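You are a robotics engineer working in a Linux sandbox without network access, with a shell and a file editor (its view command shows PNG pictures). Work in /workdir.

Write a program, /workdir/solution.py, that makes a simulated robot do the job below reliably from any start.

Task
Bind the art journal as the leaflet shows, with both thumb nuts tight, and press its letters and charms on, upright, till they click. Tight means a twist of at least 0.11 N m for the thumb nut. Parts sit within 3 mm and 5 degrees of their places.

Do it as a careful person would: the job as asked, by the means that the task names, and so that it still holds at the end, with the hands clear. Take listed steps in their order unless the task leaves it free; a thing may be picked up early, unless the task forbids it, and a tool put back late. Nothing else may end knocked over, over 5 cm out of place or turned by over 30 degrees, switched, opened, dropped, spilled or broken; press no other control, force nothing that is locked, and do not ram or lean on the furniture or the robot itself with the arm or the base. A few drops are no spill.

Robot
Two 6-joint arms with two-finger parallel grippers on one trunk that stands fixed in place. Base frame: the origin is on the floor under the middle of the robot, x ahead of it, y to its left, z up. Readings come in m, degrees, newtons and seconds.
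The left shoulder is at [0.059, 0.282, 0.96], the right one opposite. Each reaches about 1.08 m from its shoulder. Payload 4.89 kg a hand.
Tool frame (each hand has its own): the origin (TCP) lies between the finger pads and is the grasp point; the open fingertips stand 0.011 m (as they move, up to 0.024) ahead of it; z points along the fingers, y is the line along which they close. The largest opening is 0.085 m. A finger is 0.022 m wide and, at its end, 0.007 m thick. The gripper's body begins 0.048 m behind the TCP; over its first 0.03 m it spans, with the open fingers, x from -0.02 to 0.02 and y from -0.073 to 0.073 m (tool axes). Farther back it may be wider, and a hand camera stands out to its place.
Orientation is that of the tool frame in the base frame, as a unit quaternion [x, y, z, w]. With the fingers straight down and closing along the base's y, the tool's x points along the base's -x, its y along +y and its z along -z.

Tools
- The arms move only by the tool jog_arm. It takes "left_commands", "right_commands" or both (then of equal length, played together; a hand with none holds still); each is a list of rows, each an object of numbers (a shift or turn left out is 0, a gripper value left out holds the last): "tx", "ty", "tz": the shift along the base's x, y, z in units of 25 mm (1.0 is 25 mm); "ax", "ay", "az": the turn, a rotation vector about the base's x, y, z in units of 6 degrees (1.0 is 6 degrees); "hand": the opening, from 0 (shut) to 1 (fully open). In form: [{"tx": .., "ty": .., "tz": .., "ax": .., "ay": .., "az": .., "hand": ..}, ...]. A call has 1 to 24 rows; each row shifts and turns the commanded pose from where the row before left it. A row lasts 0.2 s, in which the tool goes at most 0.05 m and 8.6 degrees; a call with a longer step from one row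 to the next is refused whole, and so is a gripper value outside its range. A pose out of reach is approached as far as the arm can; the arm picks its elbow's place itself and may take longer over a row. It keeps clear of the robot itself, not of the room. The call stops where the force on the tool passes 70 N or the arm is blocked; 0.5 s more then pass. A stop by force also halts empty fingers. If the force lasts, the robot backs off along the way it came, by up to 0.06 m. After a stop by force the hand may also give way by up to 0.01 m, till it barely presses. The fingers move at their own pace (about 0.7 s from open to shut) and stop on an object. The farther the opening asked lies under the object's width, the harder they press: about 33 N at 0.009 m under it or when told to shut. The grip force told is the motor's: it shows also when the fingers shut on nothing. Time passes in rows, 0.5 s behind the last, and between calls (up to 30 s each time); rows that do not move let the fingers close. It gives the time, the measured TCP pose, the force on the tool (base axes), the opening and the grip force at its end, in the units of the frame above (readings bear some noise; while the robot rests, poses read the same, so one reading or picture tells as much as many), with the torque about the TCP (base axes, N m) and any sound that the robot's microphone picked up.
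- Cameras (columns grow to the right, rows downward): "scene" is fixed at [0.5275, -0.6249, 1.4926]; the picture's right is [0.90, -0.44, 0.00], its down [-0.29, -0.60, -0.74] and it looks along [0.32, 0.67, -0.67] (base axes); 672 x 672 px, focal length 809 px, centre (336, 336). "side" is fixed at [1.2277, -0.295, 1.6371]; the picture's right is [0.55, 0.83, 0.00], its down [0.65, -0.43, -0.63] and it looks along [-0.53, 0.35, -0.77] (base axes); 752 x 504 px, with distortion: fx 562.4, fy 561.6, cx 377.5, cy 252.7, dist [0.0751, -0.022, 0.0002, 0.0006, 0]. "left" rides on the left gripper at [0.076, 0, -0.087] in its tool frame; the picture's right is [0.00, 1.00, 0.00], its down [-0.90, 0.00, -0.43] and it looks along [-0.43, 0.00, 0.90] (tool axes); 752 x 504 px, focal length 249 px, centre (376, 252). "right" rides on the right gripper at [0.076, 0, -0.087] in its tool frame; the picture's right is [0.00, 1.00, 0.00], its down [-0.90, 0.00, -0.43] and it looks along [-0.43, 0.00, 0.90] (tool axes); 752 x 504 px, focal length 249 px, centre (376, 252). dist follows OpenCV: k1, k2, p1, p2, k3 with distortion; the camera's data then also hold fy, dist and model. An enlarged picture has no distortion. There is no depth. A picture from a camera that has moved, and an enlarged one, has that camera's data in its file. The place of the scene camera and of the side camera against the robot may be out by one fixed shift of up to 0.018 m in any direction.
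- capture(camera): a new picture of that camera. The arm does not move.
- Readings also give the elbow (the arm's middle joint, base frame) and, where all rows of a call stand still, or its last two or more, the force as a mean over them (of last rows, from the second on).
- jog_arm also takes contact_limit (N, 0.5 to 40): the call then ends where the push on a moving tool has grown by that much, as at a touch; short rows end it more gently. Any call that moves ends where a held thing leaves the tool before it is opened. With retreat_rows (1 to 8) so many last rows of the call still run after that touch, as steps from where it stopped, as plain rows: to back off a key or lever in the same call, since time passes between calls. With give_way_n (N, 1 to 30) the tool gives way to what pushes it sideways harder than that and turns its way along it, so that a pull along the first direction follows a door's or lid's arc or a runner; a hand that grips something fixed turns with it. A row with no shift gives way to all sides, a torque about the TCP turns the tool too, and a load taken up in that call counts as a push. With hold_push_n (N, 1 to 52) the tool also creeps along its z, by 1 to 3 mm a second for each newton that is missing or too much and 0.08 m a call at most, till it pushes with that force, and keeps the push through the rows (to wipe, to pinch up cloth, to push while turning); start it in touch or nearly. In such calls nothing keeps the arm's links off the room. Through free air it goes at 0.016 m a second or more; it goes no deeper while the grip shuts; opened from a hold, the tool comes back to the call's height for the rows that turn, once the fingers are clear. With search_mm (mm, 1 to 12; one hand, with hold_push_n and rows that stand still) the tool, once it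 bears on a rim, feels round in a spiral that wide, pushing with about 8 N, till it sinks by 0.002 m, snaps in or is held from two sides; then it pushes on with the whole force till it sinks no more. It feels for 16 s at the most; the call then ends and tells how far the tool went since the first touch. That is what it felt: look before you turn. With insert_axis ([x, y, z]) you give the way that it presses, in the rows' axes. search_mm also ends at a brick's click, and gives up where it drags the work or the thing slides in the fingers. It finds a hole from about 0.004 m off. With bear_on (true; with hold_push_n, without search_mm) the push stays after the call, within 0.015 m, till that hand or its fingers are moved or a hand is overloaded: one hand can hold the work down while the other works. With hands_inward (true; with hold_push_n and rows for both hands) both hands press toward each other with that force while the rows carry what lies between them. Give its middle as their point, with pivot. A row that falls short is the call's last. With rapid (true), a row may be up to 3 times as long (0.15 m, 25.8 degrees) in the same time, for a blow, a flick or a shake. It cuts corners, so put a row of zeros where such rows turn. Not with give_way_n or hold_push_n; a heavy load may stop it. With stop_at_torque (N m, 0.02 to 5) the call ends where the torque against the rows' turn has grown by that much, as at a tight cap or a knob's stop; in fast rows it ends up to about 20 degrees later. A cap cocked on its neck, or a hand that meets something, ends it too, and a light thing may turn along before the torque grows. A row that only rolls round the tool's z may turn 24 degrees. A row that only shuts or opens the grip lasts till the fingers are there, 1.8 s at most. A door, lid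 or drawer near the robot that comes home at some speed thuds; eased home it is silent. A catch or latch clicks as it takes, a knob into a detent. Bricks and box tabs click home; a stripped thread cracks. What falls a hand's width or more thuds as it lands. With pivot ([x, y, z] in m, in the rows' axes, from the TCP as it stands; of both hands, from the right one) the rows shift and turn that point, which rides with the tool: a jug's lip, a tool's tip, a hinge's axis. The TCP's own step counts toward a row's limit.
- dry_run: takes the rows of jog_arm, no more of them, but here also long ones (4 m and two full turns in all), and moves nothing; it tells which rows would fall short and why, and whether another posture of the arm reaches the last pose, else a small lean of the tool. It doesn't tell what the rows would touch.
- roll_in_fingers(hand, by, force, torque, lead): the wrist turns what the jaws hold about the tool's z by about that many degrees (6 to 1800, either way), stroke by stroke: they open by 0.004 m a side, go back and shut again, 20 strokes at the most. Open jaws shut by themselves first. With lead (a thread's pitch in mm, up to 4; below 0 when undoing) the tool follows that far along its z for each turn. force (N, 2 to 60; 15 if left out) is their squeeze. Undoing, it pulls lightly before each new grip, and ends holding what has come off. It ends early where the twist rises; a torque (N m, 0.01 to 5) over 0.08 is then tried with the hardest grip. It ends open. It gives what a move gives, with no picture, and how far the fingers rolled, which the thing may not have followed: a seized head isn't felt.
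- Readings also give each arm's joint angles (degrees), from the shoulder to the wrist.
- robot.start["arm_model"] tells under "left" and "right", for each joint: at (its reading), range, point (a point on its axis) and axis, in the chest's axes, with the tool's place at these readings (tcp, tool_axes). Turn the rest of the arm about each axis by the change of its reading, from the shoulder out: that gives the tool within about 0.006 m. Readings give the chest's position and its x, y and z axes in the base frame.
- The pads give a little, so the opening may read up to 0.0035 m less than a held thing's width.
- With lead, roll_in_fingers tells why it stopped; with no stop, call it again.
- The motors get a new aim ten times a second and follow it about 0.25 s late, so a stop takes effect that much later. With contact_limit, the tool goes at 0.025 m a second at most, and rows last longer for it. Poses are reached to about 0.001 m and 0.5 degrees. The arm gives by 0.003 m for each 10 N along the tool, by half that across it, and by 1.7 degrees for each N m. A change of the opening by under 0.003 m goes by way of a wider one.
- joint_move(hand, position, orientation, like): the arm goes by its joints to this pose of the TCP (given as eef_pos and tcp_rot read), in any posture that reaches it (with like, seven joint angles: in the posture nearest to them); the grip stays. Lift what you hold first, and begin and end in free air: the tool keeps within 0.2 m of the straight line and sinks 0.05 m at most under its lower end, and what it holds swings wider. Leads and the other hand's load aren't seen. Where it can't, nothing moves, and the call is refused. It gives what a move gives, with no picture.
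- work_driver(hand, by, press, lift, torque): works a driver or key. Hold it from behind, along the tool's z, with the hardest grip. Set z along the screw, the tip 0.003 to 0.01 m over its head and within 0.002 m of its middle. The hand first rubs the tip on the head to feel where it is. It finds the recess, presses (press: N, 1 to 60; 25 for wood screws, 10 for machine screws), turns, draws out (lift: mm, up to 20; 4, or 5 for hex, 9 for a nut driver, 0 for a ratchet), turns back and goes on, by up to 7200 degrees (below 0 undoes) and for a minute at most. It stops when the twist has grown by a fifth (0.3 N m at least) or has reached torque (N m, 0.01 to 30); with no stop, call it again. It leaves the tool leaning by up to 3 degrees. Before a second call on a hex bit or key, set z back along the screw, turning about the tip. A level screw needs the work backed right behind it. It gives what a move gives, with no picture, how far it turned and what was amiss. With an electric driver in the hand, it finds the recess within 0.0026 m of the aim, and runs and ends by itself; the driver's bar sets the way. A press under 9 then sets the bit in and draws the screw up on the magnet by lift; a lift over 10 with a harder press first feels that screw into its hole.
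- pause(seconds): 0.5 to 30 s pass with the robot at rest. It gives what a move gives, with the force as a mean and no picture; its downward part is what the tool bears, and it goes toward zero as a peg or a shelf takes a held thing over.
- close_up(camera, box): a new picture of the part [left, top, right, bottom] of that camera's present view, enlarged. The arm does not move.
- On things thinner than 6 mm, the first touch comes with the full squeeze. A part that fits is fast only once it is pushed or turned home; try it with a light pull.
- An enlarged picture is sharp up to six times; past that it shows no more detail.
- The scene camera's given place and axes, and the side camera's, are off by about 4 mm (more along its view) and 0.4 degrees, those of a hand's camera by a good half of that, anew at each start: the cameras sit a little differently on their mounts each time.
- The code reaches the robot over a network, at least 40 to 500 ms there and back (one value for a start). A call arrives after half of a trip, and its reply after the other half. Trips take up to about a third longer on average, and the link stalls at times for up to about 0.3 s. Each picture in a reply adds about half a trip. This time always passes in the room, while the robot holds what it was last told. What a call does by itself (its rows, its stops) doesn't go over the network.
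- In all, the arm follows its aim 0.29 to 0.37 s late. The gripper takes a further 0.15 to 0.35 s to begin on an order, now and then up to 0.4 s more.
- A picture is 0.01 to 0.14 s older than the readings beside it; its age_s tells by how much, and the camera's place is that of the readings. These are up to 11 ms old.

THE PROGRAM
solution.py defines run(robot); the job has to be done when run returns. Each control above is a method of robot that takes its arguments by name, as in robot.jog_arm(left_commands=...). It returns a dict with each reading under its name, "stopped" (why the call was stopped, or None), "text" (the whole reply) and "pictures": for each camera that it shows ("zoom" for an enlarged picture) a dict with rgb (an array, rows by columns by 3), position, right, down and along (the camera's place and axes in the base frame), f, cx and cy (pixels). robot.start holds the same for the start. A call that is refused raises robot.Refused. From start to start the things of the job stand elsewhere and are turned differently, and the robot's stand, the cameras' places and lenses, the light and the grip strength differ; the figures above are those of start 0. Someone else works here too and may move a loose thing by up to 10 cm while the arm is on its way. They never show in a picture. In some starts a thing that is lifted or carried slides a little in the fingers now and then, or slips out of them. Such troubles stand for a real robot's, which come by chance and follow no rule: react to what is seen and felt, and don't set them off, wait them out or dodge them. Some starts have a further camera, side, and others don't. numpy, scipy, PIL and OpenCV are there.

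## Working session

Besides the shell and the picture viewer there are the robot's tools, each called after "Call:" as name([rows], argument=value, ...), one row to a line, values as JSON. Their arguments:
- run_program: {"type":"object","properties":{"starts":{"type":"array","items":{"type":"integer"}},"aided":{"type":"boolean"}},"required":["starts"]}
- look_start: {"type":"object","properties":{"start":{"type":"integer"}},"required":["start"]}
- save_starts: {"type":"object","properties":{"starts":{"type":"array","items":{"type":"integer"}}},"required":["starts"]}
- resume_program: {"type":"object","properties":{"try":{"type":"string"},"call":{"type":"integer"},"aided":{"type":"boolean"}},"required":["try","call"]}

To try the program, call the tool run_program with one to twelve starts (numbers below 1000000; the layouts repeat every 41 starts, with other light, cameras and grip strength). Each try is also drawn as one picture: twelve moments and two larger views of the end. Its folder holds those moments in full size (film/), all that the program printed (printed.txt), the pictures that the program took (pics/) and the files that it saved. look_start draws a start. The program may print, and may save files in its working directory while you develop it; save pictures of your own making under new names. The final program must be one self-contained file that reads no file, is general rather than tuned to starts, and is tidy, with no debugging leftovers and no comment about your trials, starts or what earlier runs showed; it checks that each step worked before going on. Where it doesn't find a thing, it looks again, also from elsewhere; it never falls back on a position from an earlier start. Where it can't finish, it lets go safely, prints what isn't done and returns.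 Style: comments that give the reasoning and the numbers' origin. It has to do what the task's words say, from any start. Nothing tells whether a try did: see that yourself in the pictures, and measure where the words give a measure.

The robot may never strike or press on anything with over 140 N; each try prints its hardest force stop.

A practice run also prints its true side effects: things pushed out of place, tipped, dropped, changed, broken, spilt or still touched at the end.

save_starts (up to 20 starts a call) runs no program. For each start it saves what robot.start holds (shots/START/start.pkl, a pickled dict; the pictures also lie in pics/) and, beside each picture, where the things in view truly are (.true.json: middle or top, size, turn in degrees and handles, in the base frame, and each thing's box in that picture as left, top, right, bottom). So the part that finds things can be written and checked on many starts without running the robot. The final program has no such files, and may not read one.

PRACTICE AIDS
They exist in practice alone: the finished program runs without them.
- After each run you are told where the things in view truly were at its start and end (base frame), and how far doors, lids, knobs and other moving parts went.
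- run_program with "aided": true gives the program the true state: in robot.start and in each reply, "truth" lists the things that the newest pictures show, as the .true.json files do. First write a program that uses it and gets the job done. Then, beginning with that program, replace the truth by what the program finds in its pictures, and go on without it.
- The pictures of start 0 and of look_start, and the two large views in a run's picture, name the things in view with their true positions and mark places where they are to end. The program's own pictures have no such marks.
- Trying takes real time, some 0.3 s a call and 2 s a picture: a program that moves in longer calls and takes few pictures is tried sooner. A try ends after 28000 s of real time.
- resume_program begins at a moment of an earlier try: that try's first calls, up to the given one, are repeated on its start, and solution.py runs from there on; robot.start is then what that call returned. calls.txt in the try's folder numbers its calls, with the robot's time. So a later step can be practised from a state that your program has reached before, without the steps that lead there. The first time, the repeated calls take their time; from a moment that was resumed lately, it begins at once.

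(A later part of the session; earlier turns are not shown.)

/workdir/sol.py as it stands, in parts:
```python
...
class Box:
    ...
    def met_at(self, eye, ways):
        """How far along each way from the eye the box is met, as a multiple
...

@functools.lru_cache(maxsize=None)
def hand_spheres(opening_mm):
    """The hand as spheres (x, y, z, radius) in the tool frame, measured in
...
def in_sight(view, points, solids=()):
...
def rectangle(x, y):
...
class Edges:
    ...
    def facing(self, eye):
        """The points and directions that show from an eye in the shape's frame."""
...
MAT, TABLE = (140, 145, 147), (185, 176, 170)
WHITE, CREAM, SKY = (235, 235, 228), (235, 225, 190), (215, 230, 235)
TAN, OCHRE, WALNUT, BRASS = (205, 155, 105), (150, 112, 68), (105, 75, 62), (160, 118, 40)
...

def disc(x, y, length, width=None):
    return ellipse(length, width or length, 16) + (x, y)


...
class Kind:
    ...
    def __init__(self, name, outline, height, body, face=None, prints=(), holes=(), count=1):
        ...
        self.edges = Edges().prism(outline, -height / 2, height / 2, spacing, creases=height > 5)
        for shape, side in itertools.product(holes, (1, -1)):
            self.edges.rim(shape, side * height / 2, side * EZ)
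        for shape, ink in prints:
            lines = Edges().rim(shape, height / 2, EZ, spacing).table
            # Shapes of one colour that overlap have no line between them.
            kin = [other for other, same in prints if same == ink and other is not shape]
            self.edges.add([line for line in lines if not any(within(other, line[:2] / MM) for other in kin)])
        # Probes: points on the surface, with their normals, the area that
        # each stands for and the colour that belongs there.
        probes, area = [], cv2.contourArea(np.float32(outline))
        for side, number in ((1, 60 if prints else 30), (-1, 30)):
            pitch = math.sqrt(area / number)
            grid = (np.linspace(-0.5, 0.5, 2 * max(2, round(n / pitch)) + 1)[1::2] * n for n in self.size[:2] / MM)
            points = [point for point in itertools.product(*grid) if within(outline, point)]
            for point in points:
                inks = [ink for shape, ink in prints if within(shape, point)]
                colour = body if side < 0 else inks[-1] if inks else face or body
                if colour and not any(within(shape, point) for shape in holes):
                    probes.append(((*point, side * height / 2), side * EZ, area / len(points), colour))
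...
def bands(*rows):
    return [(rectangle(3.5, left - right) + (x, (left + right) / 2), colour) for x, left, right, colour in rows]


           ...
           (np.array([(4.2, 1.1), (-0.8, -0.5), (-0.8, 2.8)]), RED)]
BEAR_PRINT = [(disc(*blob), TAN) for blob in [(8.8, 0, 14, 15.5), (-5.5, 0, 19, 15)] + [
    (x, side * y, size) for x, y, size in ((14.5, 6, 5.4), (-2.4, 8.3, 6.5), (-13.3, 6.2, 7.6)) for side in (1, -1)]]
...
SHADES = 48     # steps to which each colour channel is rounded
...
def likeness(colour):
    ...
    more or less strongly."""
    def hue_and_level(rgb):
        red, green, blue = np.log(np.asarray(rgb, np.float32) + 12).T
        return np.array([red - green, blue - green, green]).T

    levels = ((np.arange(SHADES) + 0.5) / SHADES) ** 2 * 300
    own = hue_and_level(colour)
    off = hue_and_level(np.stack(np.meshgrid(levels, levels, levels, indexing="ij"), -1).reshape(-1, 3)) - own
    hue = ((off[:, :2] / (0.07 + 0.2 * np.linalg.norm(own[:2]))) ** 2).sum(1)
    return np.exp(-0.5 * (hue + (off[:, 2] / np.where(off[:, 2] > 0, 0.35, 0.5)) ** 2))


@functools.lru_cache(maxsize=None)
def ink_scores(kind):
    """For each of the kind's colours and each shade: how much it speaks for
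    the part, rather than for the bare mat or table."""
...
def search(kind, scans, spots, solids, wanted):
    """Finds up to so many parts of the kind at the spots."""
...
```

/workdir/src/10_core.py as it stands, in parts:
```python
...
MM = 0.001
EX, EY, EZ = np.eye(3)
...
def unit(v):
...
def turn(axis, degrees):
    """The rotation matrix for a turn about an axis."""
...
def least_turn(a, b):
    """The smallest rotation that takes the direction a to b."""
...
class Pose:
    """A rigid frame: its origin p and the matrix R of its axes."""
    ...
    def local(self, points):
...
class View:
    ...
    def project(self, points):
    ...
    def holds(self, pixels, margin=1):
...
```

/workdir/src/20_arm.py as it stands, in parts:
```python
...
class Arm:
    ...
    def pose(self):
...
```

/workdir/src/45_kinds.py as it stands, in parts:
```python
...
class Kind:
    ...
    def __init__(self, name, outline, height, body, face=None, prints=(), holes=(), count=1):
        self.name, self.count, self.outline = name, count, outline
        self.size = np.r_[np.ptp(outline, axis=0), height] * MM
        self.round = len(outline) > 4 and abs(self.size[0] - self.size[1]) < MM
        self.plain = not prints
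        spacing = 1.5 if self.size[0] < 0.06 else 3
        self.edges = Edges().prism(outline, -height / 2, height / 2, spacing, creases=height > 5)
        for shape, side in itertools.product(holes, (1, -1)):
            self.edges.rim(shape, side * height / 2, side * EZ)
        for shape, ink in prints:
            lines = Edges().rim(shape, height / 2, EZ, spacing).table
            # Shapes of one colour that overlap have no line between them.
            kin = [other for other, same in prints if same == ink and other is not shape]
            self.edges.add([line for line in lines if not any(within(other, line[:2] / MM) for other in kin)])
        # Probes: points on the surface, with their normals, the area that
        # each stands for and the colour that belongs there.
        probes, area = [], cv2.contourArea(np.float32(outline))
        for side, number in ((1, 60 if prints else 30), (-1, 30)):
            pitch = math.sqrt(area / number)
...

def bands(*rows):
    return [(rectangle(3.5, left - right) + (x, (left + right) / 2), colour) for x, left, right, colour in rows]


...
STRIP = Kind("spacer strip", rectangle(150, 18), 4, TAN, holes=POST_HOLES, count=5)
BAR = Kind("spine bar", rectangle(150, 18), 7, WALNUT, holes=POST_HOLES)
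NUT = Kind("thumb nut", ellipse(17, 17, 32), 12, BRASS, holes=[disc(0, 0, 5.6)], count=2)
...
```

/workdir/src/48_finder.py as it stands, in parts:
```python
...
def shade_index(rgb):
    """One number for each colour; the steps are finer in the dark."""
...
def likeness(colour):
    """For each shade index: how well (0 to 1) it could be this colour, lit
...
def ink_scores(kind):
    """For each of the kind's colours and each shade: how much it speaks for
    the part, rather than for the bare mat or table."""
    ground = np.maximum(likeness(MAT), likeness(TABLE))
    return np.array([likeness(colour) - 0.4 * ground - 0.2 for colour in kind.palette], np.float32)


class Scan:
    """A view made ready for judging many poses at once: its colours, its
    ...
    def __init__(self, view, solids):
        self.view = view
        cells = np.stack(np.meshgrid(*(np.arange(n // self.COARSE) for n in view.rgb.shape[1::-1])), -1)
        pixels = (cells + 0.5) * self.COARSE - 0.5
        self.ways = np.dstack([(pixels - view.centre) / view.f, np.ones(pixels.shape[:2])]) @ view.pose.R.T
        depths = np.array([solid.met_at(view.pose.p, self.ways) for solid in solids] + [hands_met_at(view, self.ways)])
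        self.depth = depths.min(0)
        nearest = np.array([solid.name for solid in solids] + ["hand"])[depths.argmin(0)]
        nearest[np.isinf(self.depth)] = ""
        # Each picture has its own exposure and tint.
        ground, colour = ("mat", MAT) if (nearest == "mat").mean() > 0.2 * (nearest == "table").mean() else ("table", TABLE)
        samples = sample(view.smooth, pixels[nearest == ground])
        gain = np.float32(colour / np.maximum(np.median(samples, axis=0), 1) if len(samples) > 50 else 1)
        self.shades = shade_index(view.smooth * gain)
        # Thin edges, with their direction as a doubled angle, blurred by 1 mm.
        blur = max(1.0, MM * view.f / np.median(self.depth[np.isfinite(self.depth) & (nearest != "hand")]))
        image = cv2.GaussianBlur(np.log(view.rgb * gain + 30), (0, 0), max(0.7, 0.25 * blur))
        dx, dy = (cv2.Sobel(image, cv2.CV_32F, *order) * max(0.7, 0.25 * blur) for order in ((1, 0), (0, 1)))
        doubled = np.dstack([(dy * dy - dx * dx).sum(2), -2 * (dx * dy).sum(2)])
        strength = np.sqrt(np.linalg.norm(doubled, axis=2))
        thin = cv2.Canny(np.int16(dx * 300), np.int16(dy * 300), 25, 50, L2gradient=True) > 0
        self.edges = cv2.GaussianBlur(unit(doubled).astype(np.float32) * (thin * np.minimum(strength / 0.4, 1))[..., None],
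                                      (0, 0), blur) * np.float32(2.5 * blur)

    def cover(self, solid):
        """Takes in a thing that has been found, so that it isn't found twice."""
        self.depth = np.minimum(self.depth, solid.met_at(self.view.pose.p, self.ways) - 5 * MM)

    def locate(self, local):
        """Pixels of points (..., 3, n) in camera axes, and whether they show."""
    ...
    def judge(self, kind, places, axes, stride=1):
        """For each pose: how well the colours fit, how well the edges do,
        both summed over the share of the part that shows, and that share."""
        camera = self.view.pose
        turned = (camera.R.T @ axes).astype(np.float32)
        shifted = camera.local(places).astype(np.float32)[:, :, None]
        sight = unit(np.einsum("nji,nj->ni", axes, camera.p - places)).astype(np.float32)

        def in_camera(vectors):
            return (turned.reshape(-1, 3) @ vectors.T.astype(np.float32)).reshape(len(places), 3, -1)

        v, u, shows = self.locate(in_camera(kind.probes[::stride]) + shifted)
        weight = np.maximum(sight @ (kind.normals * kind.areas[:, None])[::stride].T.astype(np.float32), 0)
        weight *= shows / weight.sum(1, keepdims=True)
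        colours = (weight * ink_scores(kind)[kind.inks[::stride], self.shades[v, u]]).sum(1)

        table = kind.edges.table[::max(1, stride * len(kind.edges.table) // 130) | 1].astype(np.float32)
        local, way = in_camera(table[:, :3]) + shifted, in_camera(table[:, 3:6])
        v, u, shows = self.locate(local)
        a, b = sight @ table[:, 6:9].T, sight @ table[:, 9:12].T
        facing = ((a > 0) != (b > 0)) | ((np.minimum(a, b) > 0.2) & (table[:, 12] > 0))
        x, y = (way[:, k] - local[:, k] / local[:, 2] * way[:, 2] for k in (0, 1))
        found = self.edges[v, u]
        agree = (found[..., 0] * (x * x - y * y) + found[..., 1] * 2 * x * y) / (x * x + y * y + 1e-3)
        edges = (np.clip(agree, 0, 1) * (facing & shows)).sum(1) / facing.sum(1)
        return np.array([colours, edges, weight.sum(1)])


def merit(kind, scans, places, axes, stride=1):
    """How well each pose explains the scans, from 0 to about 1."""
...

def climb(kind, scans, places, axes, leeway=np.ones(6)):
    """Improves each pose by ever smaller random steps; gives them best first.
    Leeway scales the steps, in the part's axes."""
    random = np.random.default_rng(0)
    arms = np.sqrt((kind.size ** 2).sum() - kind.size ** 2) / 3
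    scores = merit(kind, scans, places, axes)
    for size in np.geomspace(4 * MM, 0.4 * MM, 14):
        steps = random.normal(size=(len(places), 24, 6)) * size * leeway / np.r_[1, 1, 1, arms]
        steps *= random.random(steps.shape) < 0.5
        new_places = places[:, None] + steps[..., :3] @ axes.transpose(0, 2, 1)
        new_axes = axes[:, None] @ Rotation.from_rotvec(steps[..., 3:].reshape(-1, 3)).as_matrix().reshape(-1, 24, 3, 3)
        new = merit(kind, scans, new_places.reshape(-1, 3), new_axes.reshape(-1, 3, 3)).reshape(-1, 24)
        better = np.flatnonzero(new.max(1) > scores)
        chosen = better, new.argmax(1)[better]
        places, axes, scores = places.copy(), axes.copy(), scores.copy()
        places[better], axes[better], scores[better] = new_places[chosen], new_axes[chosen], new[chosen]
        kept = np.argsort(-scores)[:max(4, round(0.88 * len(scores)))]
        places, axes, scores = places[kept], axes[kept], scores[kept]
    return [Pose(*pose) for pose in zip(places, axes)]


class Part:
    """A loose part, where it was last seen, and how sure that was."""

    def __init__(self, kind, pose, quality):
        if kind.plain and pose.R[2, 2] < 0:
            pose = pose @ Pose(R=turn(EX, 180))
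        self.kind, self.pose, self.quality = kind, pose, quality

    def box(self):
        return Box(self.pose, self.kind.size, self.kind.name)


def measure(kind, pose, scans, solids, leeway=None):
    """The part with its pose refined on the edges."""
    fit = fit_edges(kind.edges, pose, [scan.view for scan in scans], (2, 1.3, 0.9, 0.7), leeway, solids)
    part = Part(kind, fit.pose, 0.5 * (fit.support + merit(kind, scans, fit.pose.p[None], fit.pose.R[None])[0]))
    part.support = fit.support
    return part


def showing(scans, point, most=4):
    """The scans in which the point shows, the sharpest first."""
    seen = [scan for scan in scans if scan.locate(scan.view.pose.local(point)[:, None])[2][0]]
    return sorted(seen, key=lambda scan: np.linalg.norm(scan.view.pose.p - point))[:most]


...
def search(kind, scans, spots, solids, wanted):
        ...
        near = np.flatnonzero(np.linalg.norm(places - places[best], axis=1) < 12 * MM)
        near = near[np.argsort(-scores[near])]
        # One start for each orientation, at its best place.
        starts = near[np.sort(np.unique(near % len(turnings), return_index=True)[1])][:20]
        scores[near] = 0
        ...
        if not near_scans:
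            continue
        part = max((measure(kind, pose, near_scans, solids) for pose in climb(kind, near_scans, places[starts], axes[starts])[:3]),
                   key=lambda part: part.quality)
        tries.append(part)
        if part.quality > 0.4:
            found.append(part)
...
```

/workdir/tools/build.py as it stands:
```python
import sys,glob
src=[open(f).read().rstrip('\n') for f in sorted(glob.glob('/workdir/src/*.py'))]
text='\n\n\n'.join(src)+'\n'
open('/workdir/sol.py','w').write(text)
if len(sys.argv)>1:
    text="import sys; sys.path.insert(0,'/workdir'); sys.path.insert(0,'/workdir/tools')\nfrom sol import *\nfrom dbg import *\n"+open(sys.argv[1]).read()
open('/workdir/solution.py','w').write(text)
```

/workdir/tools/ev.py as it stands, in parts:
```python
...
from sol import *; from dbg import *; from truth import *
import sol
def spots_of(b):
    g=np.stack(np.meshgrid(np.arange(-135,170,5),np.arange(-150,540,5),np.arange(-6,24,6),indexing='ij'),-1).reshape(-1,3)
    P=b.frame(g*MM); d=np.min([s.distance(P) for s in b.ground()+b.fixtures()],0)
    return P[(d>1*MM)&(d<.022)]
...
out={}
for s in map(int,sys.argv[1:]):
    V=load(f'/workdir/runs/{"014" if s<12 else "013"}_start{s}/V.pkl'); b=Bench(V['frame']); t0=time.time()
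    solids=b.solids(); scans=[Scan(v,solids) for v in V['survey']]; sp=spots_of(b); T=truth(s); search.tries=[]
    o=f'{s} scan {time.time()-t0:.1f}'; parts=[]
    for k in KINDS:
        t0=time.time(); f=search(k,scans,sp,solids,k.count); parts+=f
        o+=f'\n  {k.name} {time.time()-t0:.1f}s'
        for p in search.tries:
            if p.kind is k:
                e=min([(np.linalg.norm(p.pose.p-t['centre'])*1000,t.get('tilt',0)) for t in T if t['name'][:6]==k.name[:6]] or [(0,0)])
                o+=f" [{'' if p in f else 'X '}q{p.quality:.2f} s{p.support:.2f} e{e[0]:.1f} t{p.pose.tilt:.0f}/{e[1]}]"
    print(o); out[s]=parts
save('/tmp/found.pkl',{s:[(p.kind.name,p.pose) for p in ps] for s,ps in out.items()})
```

```bash
cd /workdir; python3 - <<'E'
p='src/48_finder.py'; s=open(p).read()
s=s.replace('''        self.depth = depths.min(0)
        nearest = np.array([solid.name for solid in solids] + ["hand"])[depths.argmin(0)]
''','''        nearest = np.array([solid.name for solid in solids] + ["hand"])[depths.argmin(0)]
        # What lies in a known thing's own surface is that thing, not a part.
        self.depth = depths.min(0) - np.where(np.isin(nearest, ("mat", "table", "hand")), 0, 4.5 * MM)
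''')
s=s.replace("solid.met_at(self.view.pose.p, self.ways) - 5 * MM)","solid.met_at(self.view.pose.p, self.ways) - 4.5 * MM)")
s=s.replace('''        edges = (np.clip(agree, 0, 1) * (facing & shows)).sum(1) / facing.sum(1)
''','''        # A pose that explains more lines, such as a print's, counts for more.
        edges = ((np.clip(agree, 0, 1) - 0.2) * (facing & shows)).sum(1) / (0.5 * len(table))
''')
old=s[s.index('    part = Part(kind, fit.pose, 0.5'):s.index('def showing')]
new='''    part = Part(kind, fit.pose, fit.support)
    part.merit = merit(kind, scans, fit.pose.p[None], fit.pose.R[None])[0]
    part.rank = part.merit + (fit.support - 0.35) * fit.count / len(scans) / len(kind.edges.table)
    return part


'''
s=s.replace(old,new)
s=s.replace("key=lambda part: part.quality)","key=lambda part: part.rank)").replace("if part.quality > 0.4:","if part.quality > 0.45 and part.merit > 0.25:")
open(p,'w').write(s)
p='src/45_kinds.py'; s=open(p).read()
s=s.replace("spacing, creases=height > 5)","spacing)")
open(p,'w').write(s)
p='tools/ev.py'; s=open(p).read()
s=s.replace("q{p.quality:.2f} s{p.support:.2f}","m{p.merit:.2f} s{p.quality:.2f}")
s=s.replace("print(o); out[s]=parts","""print(o); out[s]=parts
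    for p in parts:
        if p.quality>.65:
            for sc in showing([Scan(v,solids) for v in V['survey'] if v.holds(v.project(p.pose.p))],p.pose.p,3) if COL else []:
                k=p.kind; P=p.pose(k.probes); f=(k.normals@unit(p.pose.local(sc.view.pose.p))>.35); v,u,sh=sc.locate(sc.view.pose.local(P).T)
                i=sc.shades[v,u]; rgb=((np.c_[i//48//48,i//48%48,i%48]+.5)/48)**2*300
                for j,c in enumerate(k.palette):
                    for top in (0,1):
                        m=f&sh&(k.inks==j)&((k.normals[:,2]>.5)==top)
                        if m.sum()>1: col.setdefault((k.name,c,top),[]).append(np.median(rgb[m],0))""")
s=s.replace("out={}","out={}; col={}; import os; COL=os.environ.get('COL')")
s+="""np.set_printoptions(precision=0)
for k,v in sorted(col.items()):
    v=np.array(v); L=np.log(v+12); h=np.c_[L[:,0]-L[:,1],L[:,2]-L[:,1],L[:,1]]
    print(k,len(v),np.median(v,0),'sd',(h.std(0)*100))
"""
open(p,'w').write(s)
E
python3 tools/build.py; COL=1 python3 tools/ev.py 4 0 1 2 3 5 6 7 8 9 > /tmp/o.txt; head -27 /tmp/o.txt; grep "^(" /tmp/o.txt
```

```text
4 scan 1.1
  letter D 0.5s [m0.72 s0.91 e264.8 t2/0] [m0.41 s0.58 e7.7 t122/0]
  letter A 0.2s [m0.62 s0.95 e1.3 t1/0]
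  heart charm 0.3s [m0.36 s0.84 e0.0 t2/0]
  spine bar 0.4s [m0.64 s0.91 e1.1 t1/0]
  spacer strip 1.3s [m0.61 s0.88 e0.7 t1/0] [m0.55 s0.88 e0.9 t1/0] [m0.57 s0.91 e1.1 t3/0] [m0.52 s0.85 e1.4 t2/0] [m0.41 s0.49 e479.4 t10/0]
  bear charm 0.3s [m0.44 s0.83 e0.0 t1/0]
  books charm 0.0s
  thumb nut 0.4s [m0.45 s0.83 e2.1 t42/39] [X m0.25 s0.86 e1.1 t4/0] [X m0.29 s0.26 e5.1 t74/39]
0 scan 0.9
  letter D 0.5s [m0.68 s0.85 e149.0 t2/0] [m0.48 s0.59 e0.7 t2/0]
  letter A 0.3s [m0.58 s0.74 e0.6 t0/0]
  heart charm 0.2s [m0.39 s0.84 e0.0 t1/0]
  spine bar 0.3s [m0.71 s0.89 e0.4 t0/0]
  spacer strip 1.7s [m0.66 s0.83 e0.6 t1/0] [m0.54 s0.76 e0.5 t1/0] [m0.61 s0.72 e0.2 t2/0] [m0.56 s0.72 e0.5 t2/0] [m0.65 s0.79 e1.0 t1/0]
  bear charm 0.3s [m0.43 s0.81 e0.0 t1/0]
  books charm 0.1s [X m0.04 s0.68 e0.0 t105/0]
  thumb nut 0.3s [X m0.24 s0.74 e1.2 t3/0] [m0.27 s0.77 e0.7 t1/0]
1 scan 0.9
  letter D 0.6s [m0.61 s0.72 e1.0 t6/0] [m0.63 s0.70 e60.3 t4/0]
  letter A 0.2s [m0.51 s0.74 e0.9 t3/0]
  heart charm 0.2s [m0.35 s0.86 e0.0 t2/0]
  spine bar 0.3s [m0.66 s0.86 e1.3 t3/3]
  spacer strip 1.5s [m0.70 s0.73 e1.1 t1/0] [m0.67 s0.80 e0.7 t0/0] [m0.61 s0.74 e0.9 t0/0] [m0.66 s0.74 e0.7 t3/3] [m0.57 s0.47 e3.2 t40/3]
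  bear charm 0.5s [X m0.15 s0.20 e0.0 t71/0] [X m0.16 s0.20 e0.0 t104/0] [X m0.16 s0.31 e0.0 t120/0]
  books charm 0.3s [m0.59 s0.76 e0.0 t1/0]
  thumb nut 0.2s [m0.28 s0.83 e1.8 t5/0] [X m0.18 s0.26 e1.9 t66/0]
('bear charm', (150, 112, 68), 0) 17 [106.  85.  72.] sd [ 4.  5. 18.]
('bear charm', (205, 155, 105), 1) 21 [173. 129.  85.] sd [3. 4. 6.]
('bear charm', (215, 230, 235), 1) 21 [203. 224. 235.] sd [3. 4. 6.]
('books charm', (62, 92, 150), 1) 16 [127. 140. 164.] sd [ 8.  6. 13.]
('books charm', (80, 150, 90), 1) 16 [193. 214. 188.] sd [ 4.  6. 13.]
('books charm', (150, 112, 68), 0) 10 [85. 70. 55.] sd [ 4.  6. 30.]
('books charm', (205, 72, 80), 1) 16 [230. 203. 193.] sd [ 7.  6. 21.]
('books charm', (230, 190, 75), 1) 16 [214. 193. 128.] sd [ 4.  6. 10.]
('books charm', (235, 225, 190), 1) 16 [224. 211. 173.] sd [ 4.  6. 11.]
('heart charm', (205, 72, 80), 1) 28 [193.  72.  78.] sd [ 8.  4. 12.]
('heart charm', (235, 235, 228), 0) 20 [114. 110. 104.] sd [ 3.  4. 29.]
('heart charm', (235, 235, 228), 1) 28 [224. 224. 224.] sd [3. 5. 6.]
('letter A', (160, 60, 58), 0) 17 [85. 35. 35.] sd [ 9.  7. 22.]
('letter A', (160, 60, 58), 1) 25 [173.  78.  78.] sd [ 7.  3. 14.]
('letter A', (235, 235, 228), 1) 25 [214. 193. 198.] sd [ 3.  5. 10.]
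('letter D', (62, 92, 150), 0) 29 [40. 55. 91.] sd [ 7.  8. 23.]
('letter D', (62, 92, 150), 1) 44 [ 72. 100. 164.] sd [6. 6. 9.]
('letter D', (235, 235, 228), 1) 44 [201. 214. 227.] sd [3. 5. 7.]
('spacer strip', (205, 155, 105), 0) 65 [78. 60. 47.] sd [ 4.  8. 19.]
('spacer strip', (205, 155, 105), 1) 141 [183. 146. 113.] sd [3. 5. 4.]
('spine bar', (105, 75, 62), 0) 10 [92. 69. 55.] sd [ 3.  4. 24.]
('spine bar', (105, 75, 62), 1) 29 [106.  85.  69.] sd [3. 4. 8.]
('thumb nut', (160, 118, 40), 0) 11 [125.  91.  35.] sd [ 5. 11. 17.]
('thumb nut', (160, 118, 40), 1) 17 [155. 121.  50.] sd [ 4.  7. 21.]
```

```bash
cd /workdir; python3 - <<'E'
p='src/48_finder.py'; s=open(p).read()
old=s[s.index('    def hue_and_level'):s.index('@functools.lru_cache(maxsize=None)\ndef ink_scores')]
new='''    def hue_and_level(rgb):
        red, green, blue = np.log(rgb + 12).T
        return np.array([red - green, blue - green, green]).T

    levels = ((np.arange(SHADES) + 0.5) / SHADES) ** 2 * 300
    shades = np.stack(np.meshgrid(levels, levels, levels, indexing="ij"), -1).reshape(-1, 3)
    # Upright faces get some four tenths of the light that level ones do.
    lit = np.clip(shades.sum(1, keepdims=True) / sum(colour), 0.4, 1.1)
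    off = hue_and_level(shades) - hue_and_level(lit * colour)
    vivid = np.linalg.norm(hue_and_level(np.array(colour))[:2])
    return np.exp(-0.5 * (((off[:, :2] / (0.06 + 0.17 * vivid)) ** 2).sum(1) + (off[:, 2] / 0.25) ** 2))


'''
s=s.replace(old,new)
s=s.replace("/ (0.5 * len(table))","/ (kind.edge_share * len(table))")
s=s.replace("/ len(scans) / len(kind.edges.table)","/ (len(scans) * kind.edge_share * len(kind.edges.table))")
open(p,'w').write(s)
p='src/45_kinds.py'; s=open(p).read()
s=s.replace("        # Probes:","        self.edge_share = len(self.edges.facing(np.array([0.3, 0.2, 1]))[0]) / len(self.edges.table)\n        # Probes:")
old=s[s.index('WHITE, CREAM'):s.index('\n\ndef disc')]
new='''WHITE, CREAM, SKY = (224, 224, 224), (224, 211, 173), (203, 224, 235)
TAN, FUR, WALNUT, BRASS = (183, 144, 110), (173, 129, 85), (108, 84, 68), (175, 133, 52)
BLUE, RED, ROSE, GREEN, YELLOW = (72, 100, 164), (173, 76, 76), (193, 72, 78), (85, 150, 95), (220, 185, 80)
'''
s=s.replace(old,new).replace("OCHRE","TAN").replace("(disc(*blob), TAN)","(disc(*blob), FUR)")
s=s.replace('''    return [(rectangle(3.5, left - right) + (x, (left + right) / 2), colour) for x, left, right, colour in rows]
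''','''    """Book spines, each with its label."""
    return [(rectangle(*size) + (x, (left + right) / 2), ink) for x, left, right, colour in rows
            for size, ink in (((3.5, left - right), colour), ((1.3, 10), WHITE))]
''')
s=s.replace("(1, 60 if prints else 30)","(1, 80 if prints else 30)")
open(p,'w').write(s)
E
cat > tools/show.py <<'E'
import sys; sys.path[:0]=['/workdir','/workdir/tools']
from sol import *; from dbg import *; import sol
KINDS={k.name:k for k in vars(sol).values() if isinstance(k,Kind)}
def crops(views,kind,pose,n=3,size=260):
    o=[]
    vs=[v for v in views if in_sight(v,pose.p[None])[0]]
    for v in sorted(vs,key=lambda v:np.linalg.norm(v.pose.p-pose.p))[:n]:
        r=(kind.size.max()*.55+.012)*v.f/v.pose.local(pose.p)[2]; c=v.project(pose.p); k=size/2/r
        M=np.array([[k,0,size/2-k*c[0]],[0,k,size/2-k*c[1]]]); im=cv2.warpAffine(v.rgb[...,::-1],M,(size,size),flags=cv2.INTER_CUBIC)
        p,_=kind.edges.facing(pose.local(v.pose.p))
        for u in v.project(pose(p))*k+M[:,2]:
            if abs(u).max()<5000: cv2.circle(im,tuple((u*16).astype(int).tolist()),10,(0,255,0),-1,cv2.LINE_AA,4)
        o.append(im)
    return o+[np.zeros((size,size,3),np.uint8)]*(n-len(o))
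def sheet(ims,cols=6,name='/workdir/view/a.png'):
    ims=ims+[np.zeros_like(ims[0])]*(-len(ims)%cols)
    cv2.imwrite(name,np.vstack([np.hstack(ims[i:i+cols]) for i in range(0,len(ims),cols)]))
E
python3 - <<'E'
p='/workdir/tools/ev.py'; s=open(p).read()
s=s.replace("import sol\n","import sol\nfrom show import crops,sheet\nims=[]\n")
s=s.replace("            if p.kind is k:\n","            if p.kind is k:\n                if (p in f and p.quality<.62) or (p not in f and len(f)<k.count and p is max([q for q in search.tries if q.kind is k and q not in f],key=lambda q:q.rank)):\n                    c=crops(V['survey'],k,p.pose); cv2.putText(c[0],f'{s} {k.name[:8]} {p in f}',(3,15),0,.5,(0,0,255),1); ims+=c\n")
s+="if ims: sheet(ims[:36])\n"
open(p,'w').write(s)
E
python3 tools/build.py; python3 tools/ev.py 4 0 1 2 3 5 > /tmp/o.txt; cat /tmp/o.txt
```

```text
4 scan 0.9
  letter D 0.6s [m0.60 s0.91 e264.8 t2/0] [X m0.32 s0.39 e8.5 t80/0] [m0.52 s0.86 e1.3 t1/0]
  letter A 0.2s [m0.48 s0.97 e2.6 t5/0]
  heart charm 0.3s [m0.65 s0.85 e0.0 t2/0]
  spine bar 0.3s [m0.66 s0.91 e1.1 t1/0]
  spacer strip 1.4s [m0.77 s0.88 e0.7 t1/0] [m0.70 s0.88 e0.9 t1/0] [m0.72 s0.91 e1.1 t3/0] [m0.69 s0.84 e1.4 t2/0] [m0.56 s0.57 e445.6 t7/0]
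  bear charm 0.3s [m0.60 s0.83 e0.0 t1/0]
  books charm 0.6s [X m0.30 s0.34 e0.0 t87/0] [X m0.30 s0.24 e0.0 t88/0] [X m0.27 s0.20 e0.0 t93/0] [X m0.28 s0.20 e0.0 t96/0]
  thumb nut 0.3s [m0.73 s0.81 e2.0 t42/39] [m0.62 s0.88 e1.1 t3/0]
0 scan 0.9
  letter D 0.5s [m0.54 s0.85 e149.0 t2/0] [m0.40 s0.78 e0.8 t179/0]
  letter A 0.3s [m0.56 s0.74 e0.6 t1/0]
  heart charm 0.2s [m0.61 s0.84 e0.0 t1/0]
  spine bar 0.3s [m0.77 s0.89 e0.4 t0/0]
  spacer strip 1.4s [m0.82 s0.82 e0.5 t1/0] [m0.68 s0.76 e0.5 t1/0] [m0.77 s0.73 e0.1 t2/0] [m0.70 s0.72 e0.5 t2/0] [m0.65 s0.80 e0.5 t1/0]
  bear charm 0.3s [m0.53 s0.81 e0.0 t1/0]
  books charm 0.6s [X m0.24 s0.31 e0.0 t89/0] [X m0.24 s0.32 e0.0 t105/0] [X m0.23 s0.39 e0.0 t100/0] [X m0.30 s0.17 e0.0 t98/0]
  thumb nut 0.3s [m0.56 s0.75 e1.2 t3/0] [m0.62 s0.79 e0.7 t1/0]
1 scan 0.9
  letter D 0.5s [m0.52 s0.70 e0.8 t4/0] [m0.54 s0.69 e60.2 t4/0]
  letter A 0.3s [m0.52 s0.78 e0.8 t1/0]
  heart charm 0.2s [m0.62 s0.86 e0.0 t3/0]
  spine bar 0.3s [m0.70 s0.85 e1.3 t3/3]
  spacer strip 1.4s [m0.80 s0.72 e1.1 t1/0] [m0.73 s0.76 e1.0 t0/0] [m0.78 s0.79 e0.7 t0/0] [m0.77 s0.74 e0.7 t3/3] [m0.81 s0.58 e2.1 t27/3]
  bear charm 0.3s [X m0.39 s0.22 e0.0 t71/0] [m0.61 s0.57 e0.0 t2/0]
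  books charm 0.5s [X m0.35 s0.00 e0.0 t73/0] [X m0.36 s0.05 e0.0 t77/0] [X m0.33 s0.05 e0.0 t75/0] [X m0.31 s0.15 e0.0 t85/0]
  thumb nut 0.2s [m0.56 s0.85 e1.8 t6/0] [m0.37 s0.45 e5.1 t79/0]
2 scan 0.9
  letter D 0.7s [m0.50 s0.76 e0.5 t149/31] [X m0.39 s0.29 e3.3 t39/31] [m0.50 s0.84 e114.4 t0/0]
  letter A 0.2s [m0.51 s0.84 e0.6 t1/0]
  heart charm 0.2s [m0.63 s0.81 e0.0 t0/0]
  spine bar 0.3s [m0.66 s0.88 e0.5 t1/0]
  spacer strip 1.5s [m0.80 s0.77 e0.1 t1/0] [m0.85 s0.91 e1.0 t0/0] [m0.83 s0.77 e0.5 t1/0] [m0.71 s0.85 e0.3 t1/0] [X m0.42 s0.38 e250.6 t19/0] [m0.60 s0.77 e0.8 t2/0]
  bear charm 0.2s [m0.55 s0.76 e0.0 t17/0]
  books charm 0.6s [X m0.32 s0.36 e0.0 t178/0] [X m0.31 s0.30 e0.0 t87/0] [X m0.31 s0.33 e0.0 t163/0] [X m0.31 s0.28 e0.0 t87/0]
  thumb nut 0.2s [m0.67 s0.85 e1.3 t7/0] [m0.50 s0.80 e1.1 t3/0]
3 scan 0.9
  letter D 0.6s [m0.62 s0.88 e118.4 t2/0] [m0.58 s0.86 e0.6 t1/0]
  letter A 0.2s [m0.61 s0.84 e0.5 t2/0]
  heart charm 0.3s [m0.67 s0.84 e0.0 t1/0]
  spine bar 0.2s [m0.79 s0.90 e1.8 t0/0]
  spacer strip 1.4s [m0.79 s0.84 e0.9 t1/0] [m0.83 s0.80 e0.7 t5/5] [m0.78 s0.80 e1.4 t7/0] [m0.70 s0.66 e39.6 t11/10] [m0.28 s0.73 e218.3 t1/0]
  bear charm 0.3s [m0.46 s0.54 e0.0 t0/0]
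  books charm 0.5s [X m0.35 s0.29 e0.0 t96/0] [X m0.34 s0.13 e0.0 t93/0] [X m0.39 s0.32 e0.0 t88/0] [X m0.39 s0.25 e0.0 t95/0]
  thumb nut 0.3s [m0.69 s0.90 e1.0 t3/0] [m0.60 s0.84 e0.8 t2/0]
5 scan 0.9
  letter D 0.8s [X m0.37 s0.41 e7.0 t116/42] [X m0.27 s0.43 e7.4 t93/42] [m0.60 s0.85 e80.4 t1/0] [m0.63 s0.73 e1.3 t42/42]
  letter A 0.3s [m0.60 s0.84 e1.8 t3/0]
  heart charm 0.2s [m0.70 s0.94 e0.0 t0/0]
  spine bar 0.3s [m0.79 s0.89 e1.0 t0/0]
  spacer strip 1.4s [m0.81 s0.79 e1.6 t0/0] [m0.83 s0.76 e1.5 t1/0] [m0.78 s0.77 e1.9 t1/0] [m0.49 s0.77 e1.5 t1/0] [m0.84 s0.90 e2.0 t6/5]
  bear charm 0.3s [m0.62 s0.73 e0.0 t1/0]
  books charm 0.5s [X m0.28 s0.32 e0.0 t89/0] [X m0.33 s0.15 e0.0 t93/0] [X m0.28 s0.26 e0.0 t92/0] [X m0.38 s0.16 e0.0 t79/0]
  thumb nut 0.2s [m0.73 s0.74 e1.3 t42/39] [X m0.39 s0.26 e3.5 t58/39]
```

View /workdir/view/a.png

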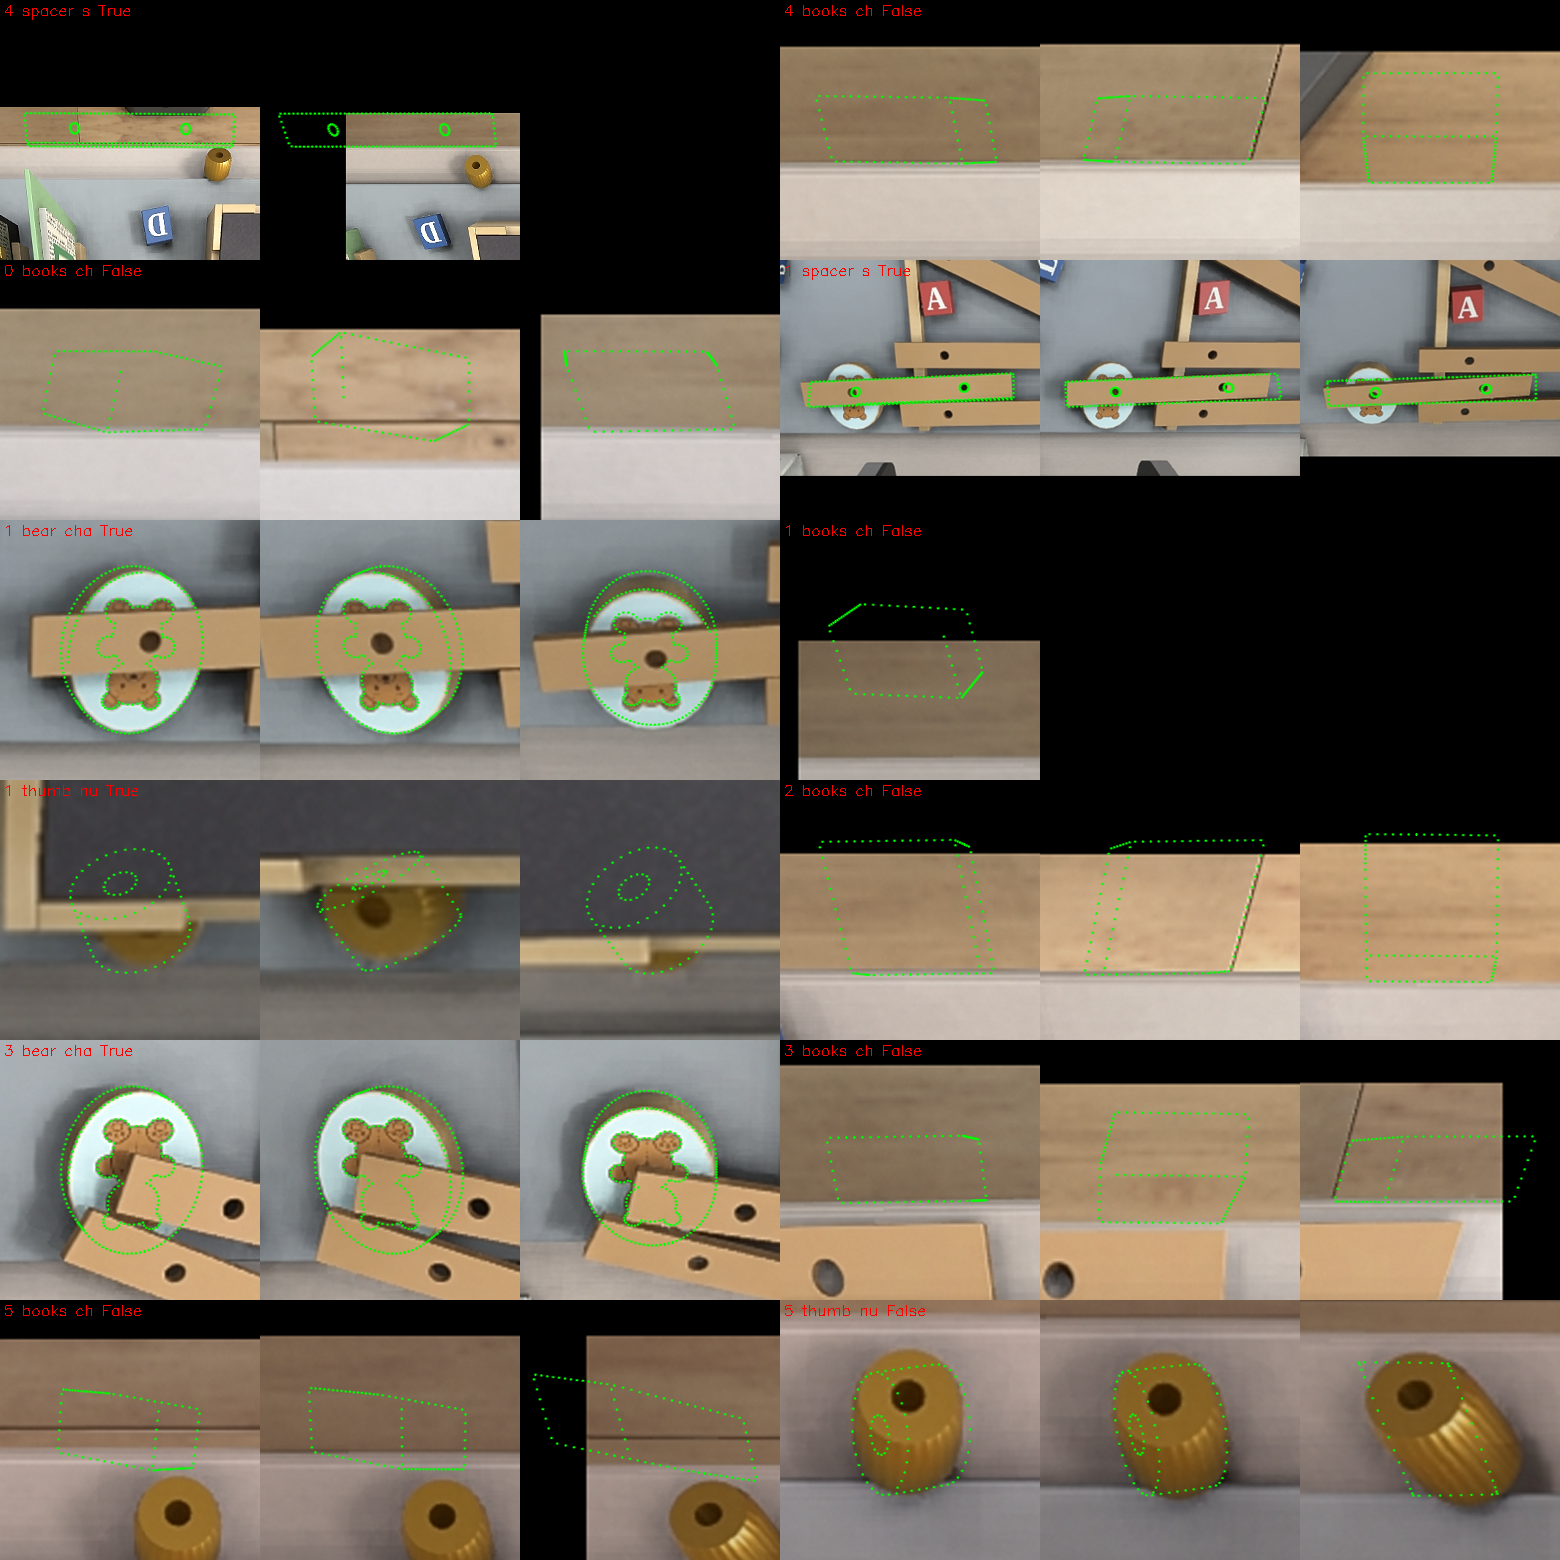

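```bash
cd /workdir; python3 - <<'E'
p='src/48_finder.py'; s=open(p).read()
s=s.replace('''    return np.array([likeness(colour) - 0.4 * ground - 0.2 for colour in kind.palette], np.float32)
''','''    return np.array([np.r_[likeness(colour) - 0.4 * ground - 0.2, 0] for colour in kind.palette], np.float32)
''').replace("the part, rather than for the bare mat or table.\"\"\"","the part, rather than for the bare mat or table. The last shade is mute.\"\"\"")
s=s.replace('''        self.shades = shade_index(view.smooth * gain)
''','''        self.shades = shade_index(view.smooth * gain)
        # The floor is wooden too, so its colours say nothing.
        self.shades[np.kron(nearest == "", np.ones((self.COARSE,) * 2, bool))] = SHADES ** 3
''')
old=s[s.index('def climb('):s.index('class Part')]
new='''def climb(kind, scans, poses, first_step, last_step):
    """Improves the poses by ever smaller random steps (mm), and drops the
    worst on the way. Gives the rest, the best first."""
    random = np.random.default_rng(0)
    places, axes = np.array([pose.p for pose in poses]), np.array([pose.R for pose in poses])
    scores = merit(kind, scans, places, axes)
    # A turn about each axis is sized by how far it moves the part's edges.
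    arms = np.r_[1, 1, 1, np.sqrt((kind.size ** 2).sum() - kind.size ** 2) / 3]
    for size in np.geomspace(first_step, last_step, 10) * MM:
        steps = random.normal(size=(len(places), 32, 6)) * size / arms
        steps *= random.random(steps.shape) < 0.5
        new_places = places[:, None] + steps[..., :3] @ axes.transpose(0, 2, 1)
        new_axes = axes[:, None] @ Rotation.from_rotvec(steps[..., 3:].reshape(-1, 3)).as_matrix().reshape(-1, 32, 3, 3)
        new = merit(kind, scans, new_places.reshape(-1, 3), new_axes.reshape(-1, 3, 3)).reshape(-1, 32)
        better = np.flatnonzero(new.max(1) > scores)
        chosen = better, new.argmax(1)[better]
        places[better], axes[better], scores[better] = new_places[chosen], new_axes[chosen], new[chosen]
        kept = np.argsort(-scores)[:max(4, round(0.85 * len(scores)))]
        places, axes, scores = places[kept], axes[kept], scores[kept]
    return [Pose(*pose) for pose in zip(places, axes)]


def settle(kind, scans, poses, solids):
    """The best part that can be made of some rough poses."""
    poses = climb(kind, scans, poses, 4, 1)[:2]
    # The outline alone fits several ways round; the print or the holes decide.
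    poses = [Pose(pose.p, axes) for pose in poses for axes in kind.likenesses(pose.R)]
    return max((measure(kind, pose, scans, solids) for pose in climb(kind, scans, poses, 2, 0.4)), key=lambda part: part.rank)


'''
s=s.replace(old,new)
old=s[s.index('        part = max((measure'):s.index('        tries.append')]
s=s.replace(old,"        part = settle(kind, near_scans, [Pose(places[k], axes[k]) for k in starts], solids)\n")
open(p,'w').write(s)
p='src/45_kinds.py'; s=open(p).read()
s=s.replace('''

def bands(''','''
    def likenesses(self, axes):
        """Orientations in which the part has much the same outline."""
        if self.plain:
            level = least_turn(axes[:, 2], EZ * np.sign(axes[2, 2])) @ axes
            return [level] + [axes @ turn(axis, degrees) for degrees in (0, -30, 30, 90)
                              for axis in ((EX, EY) if self.round else (EX,))]
        step = 30 if self.round else 90 if max(self.size) < 0.03 else 180
        return [axes @ turn(EX, flip) @ turn(EZ, yaw) for flip in (0, 180) for yaw in range(0, 360, step if not flip else 360)] + [
            axes @ turn(EX, 180) @ turn(EZ, yaw) for yaw in range(step, 360, step)]


def bands(''')
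s=s.replace('''        return [axes @ turn(EX, flip) @ turn(EZ, yaw) for flip in (0, 180) for yaw in range(0, 360, step if not flip else 360)] + [
            axes @ turn(EX, 180) @ turn(EZ, yaw) for yaw in range(step, 360, step)]''','''        return [axes @ turn(EX, flip) @ turn(EZ, yaw) for flip in (0, 180) for yaw in range(0, 360, step)]''')
open(p,'w').write(s)
p='tools/ev.py'; s=open(p).read()
s=s.replace("np.arange(-135,170,5)","np.arange(-125,170,5)")
s=s.replace("""e=min([(np.linalg.norm(p.pose.p-t['centre'])*1000,t.get('tilt',0)) for t in T if t['name'][:6]==k.name[:6]] or [(0,0)])""",
"""e=min([(np.linalg.norm(p.pose.p-t['centre'])*1000,t.get('tilt',0),tuple((p.pose.p-t['centre'])*1000)) for t in T if t['name'][:6]==k.name[:6]] or [(99,0,0)])
                if p in f and e[0]<5: errs.append(e[2])
                if p in f and p.quality>.62 and ((e[0]<2.5 and abs(p.pose.tilt-e[1])<6) or (e[0]>30 and p.pose.tilt<45 and k not in (STRIP,BAR,NUT))): continue
                if p not in f and len(f)==k.count: continue""")
s=s.replace("parts=[]\n","parts=[]; errs=[]\n").replace("        o+=f'\\n  {k.name} {time.time()-t0:.1f}s'\n","        if len(f)<k.count: o+=f' MISSING {k.name}'\n")
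s=s.replace("""o+=f" [{'' if p in f else 'X '}m""","""o+=f"\\n   [{k.name} {'' if p in f else 'X '}m""")
s=s.replace("print(o); out[s]=parts","print(o,'\\n   err',np.mean(errs,0),np.std(errs,0),'frame',(b.frame.p-V['K'])*1000 if 'K' in V else '',f'{time.time()-t1:.1f}s'); out[s]=parts").replace("t0=time.time()\n    solids","t0=t1=time.time()\n    solids")
open(p,'w').write(s)
E
python3 tools/build.py; python3 tools/ev.py 0 1 2 3 4 5 6 7 8 9 10 11 > /tmp/o.txt; cat /tmp/o.txt
```

```text
0 scan 1.0 MISSING books charm
   [books charm X m0.31 s0.21 e99.0 t110/0]
   [books charm X m0.31 s0.20 e99.0 t83/0]
   [books charm X m0.28 s0.23 e99.0 t110/0]
   [books charm X m0.26 s0.26 e99.0 t81/0] 
   err [ 0.2  -0.   -0.21] [0.33 0.19 0.4 ] frame [ 0.02 -0.3  -0.43] 7.0s
1 scan 1.0
   [bear charm m0.60 s0.56 e99.0 t1/0] MISSING books charm
   [books charm X m0.14 s0.40 e99.0 t107/0]
   [books charm X m0.34 s0.23 e99.0 t115/0]
   [books charm X m0.38 s0.28 e99.0 t118/0]
   [books charm X m0.43 s0.32 e99.0 t75/0]
   [thumb nut m0.28 s0.72 e2.1 t11/0] 
   err [ 0.49 -0.07 -0.12] [0.43 0.28 0.95] frame [ 0.27 -0.19  0.09] 6.8s
2 scan 1.0
   [letter D m0.36 s0.50 e2.2 t43/31] MISSING books charm
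   [books charm X m0.35 s0.34 e99.0 t116/0]
   [books charm X m0.36 s0.35 e99.0 t93/0]
   [books charm X m0.34 s0.26 e99.0 t112/0]
   [books charm X m0.32 s0.35 e99.0 t119/0] 
   err [ 0.38  0.   -0.18] [0.59 0.26 0.55] frame [ 0.27  0.02 -0.23] 6.5s
3 scan 0.9
   [spacer strip m0.78 s0.82 e1.2 t6/0]
   [spacer strip m0.29 s0.73 e218.3 t1/0]
   [bear charm m0.55 s0.58 e99.0 t1/0] MISSING books charm
   [books charm X m0.38 s0.34 e99.0 t111/0]
   [books charm X m0.40 s0.33 e99.0 t118/0]
   [books charm X m0.42 s0.28 e99.0 t123/0]
   [books charm X m0.44 s0.41 e99.0 t119/0] 
   err [ 0.09 -0.44 -0.48] [0.48 0.33 0.55] frame [-0.04 -0.55 -0.68] 6.3s
4 scan 0.9
   [letter D m0.33 s0.55 e4.1 t30/0]
   [letter A m0.40 s0.82 e8.3 t121/0]
   [spacer strip m0.47 s0.62 e11.1 t1/0] MISSING books charm
   [books charm X m0.28 s0.16 e99.0 t101/0]
   [books charm X m0.30 s0.22 e99.0 t103/0]
   [books charm X m0.27 s0.15 e99.0 t101/0]
   [books charm X m0.31 s0.34 e99.0 t104/0] 
   err [ 0.45  0.27 -0.48] [0.31 0.55 1.6 ] frame [ 0.28 -0.19 -0.77] 6.5s
5 scan 0.9 MISSING books charm
   [books charm X m0.34 s0.35 e99.0 t118/0]
   [books charm X m0.38 s0.34 e99.0 t86/0]
   [books charm X m0.14 s0.46 e99.0 t80/0]
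   [books charm X m0.36 s0.31 e99.0 t129/0] MISSING thumb nut
   [thumb nut X m0.15 s0.74 e1.2 t43/39] 
   err [ 0.92  0.38 -1.12] [0.09 0.18 0.48] frame [ 0.26 -0.05 -0.67] 6.3s
6 scan 0.9
   [bear charm m0.60 s0.58 e99.0 t3/0]
   [thumb nut m0.55 s0.82 e3.1 t3/0] 
   err [ 0.76  0.51 -0.91] [0.38 0.25 0.78] frame [ 0.31 -0.04 -0.11] 5.8s
7 scan 0.9
   [books charm m0.37 s0.59 e99.0 t47/0] 
   err [ 0.72  0.23 -0.61] [0.19 0.11 0.36] frame [ 0.33 -0.1  -0.57] 6.8s
8 scan 1.0
   [letter A m0.50 s0.76 e3.0 t2/0] MISSING books charm
   [books charm X m0.35 s0.29 e99.0 t97/0]
   [books charm X m0.39 s0.21 e99.0 t93/0]
   [books charm X m0.28 s0.29 e99.0 t115/0]
   [books charm X m0.29 s0.26 e99.0 t83/0] 
   err [-0.96  0.17  1.  ] [0.48 0.21 1.05] frame [-0.53  0.11  0.29] 6.7s
9 scan 0.9 MISSING books charm
   [books charm X m0.38 s0.26 e99.0 t93/0]
   [books charm X m0.41 s0.31 e99.0 t129/0]
   [books charm X m0.16 s0.20 e99.0 t107/0]
   [books charm X m0.35 s0.28 e99.0 t120/0] 
   err [ 1.08 -0.22 -0.87] [0.25 0.27 0.55] frame [ 0.41 -0.55 -0.78] 6.6s
10 scan 0.9
   [spacer strip m0.89 s0.67 e1.0 t6/0]
   [bear charm m0.59 s0.52 e99.0 t1/0] MISSING books charm
   [books charm X m0.37 s0.31 e99.0 t98/0]
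   [books charm X m0.35 s0.37 e99.0 t87/0]
   [books charm X m0.38 s0.28 e99.0 t106/0]
   [books charm X m0.37 s0.31 e99.0 t108/0] 
   err [0.05 0.48 0.41] [0.24 0.15 0.48] frame [-0.02  0.43  0.33] 6.1s
11 scan 1.0
   [letter D m0.35 s0.53 e17.6 t112/32]
   [letter A m0.37 s0.68 e3.4 t111/0]
   [spacer strip m0.76 s0.68 e4.5 t3/0]
   [spacer strip m0.64 s0.52 e2.9 t9/0] MISSING books charm
   [books charm X m0.35 s0.30 e99.0 t99/0]
   [books charm X m0.39 s0.32 e99.0 t91/0]
   [books charm X m0.35 s0.22 e99.0 t100/0]
   [books charm X m0.29 s0.31 e99.0 t95/0] 
   err [0.35 0.39 1.16] [1.03 0.69 1.68] frame [ 0.41 -0.28 -0.92] 6.5s
```

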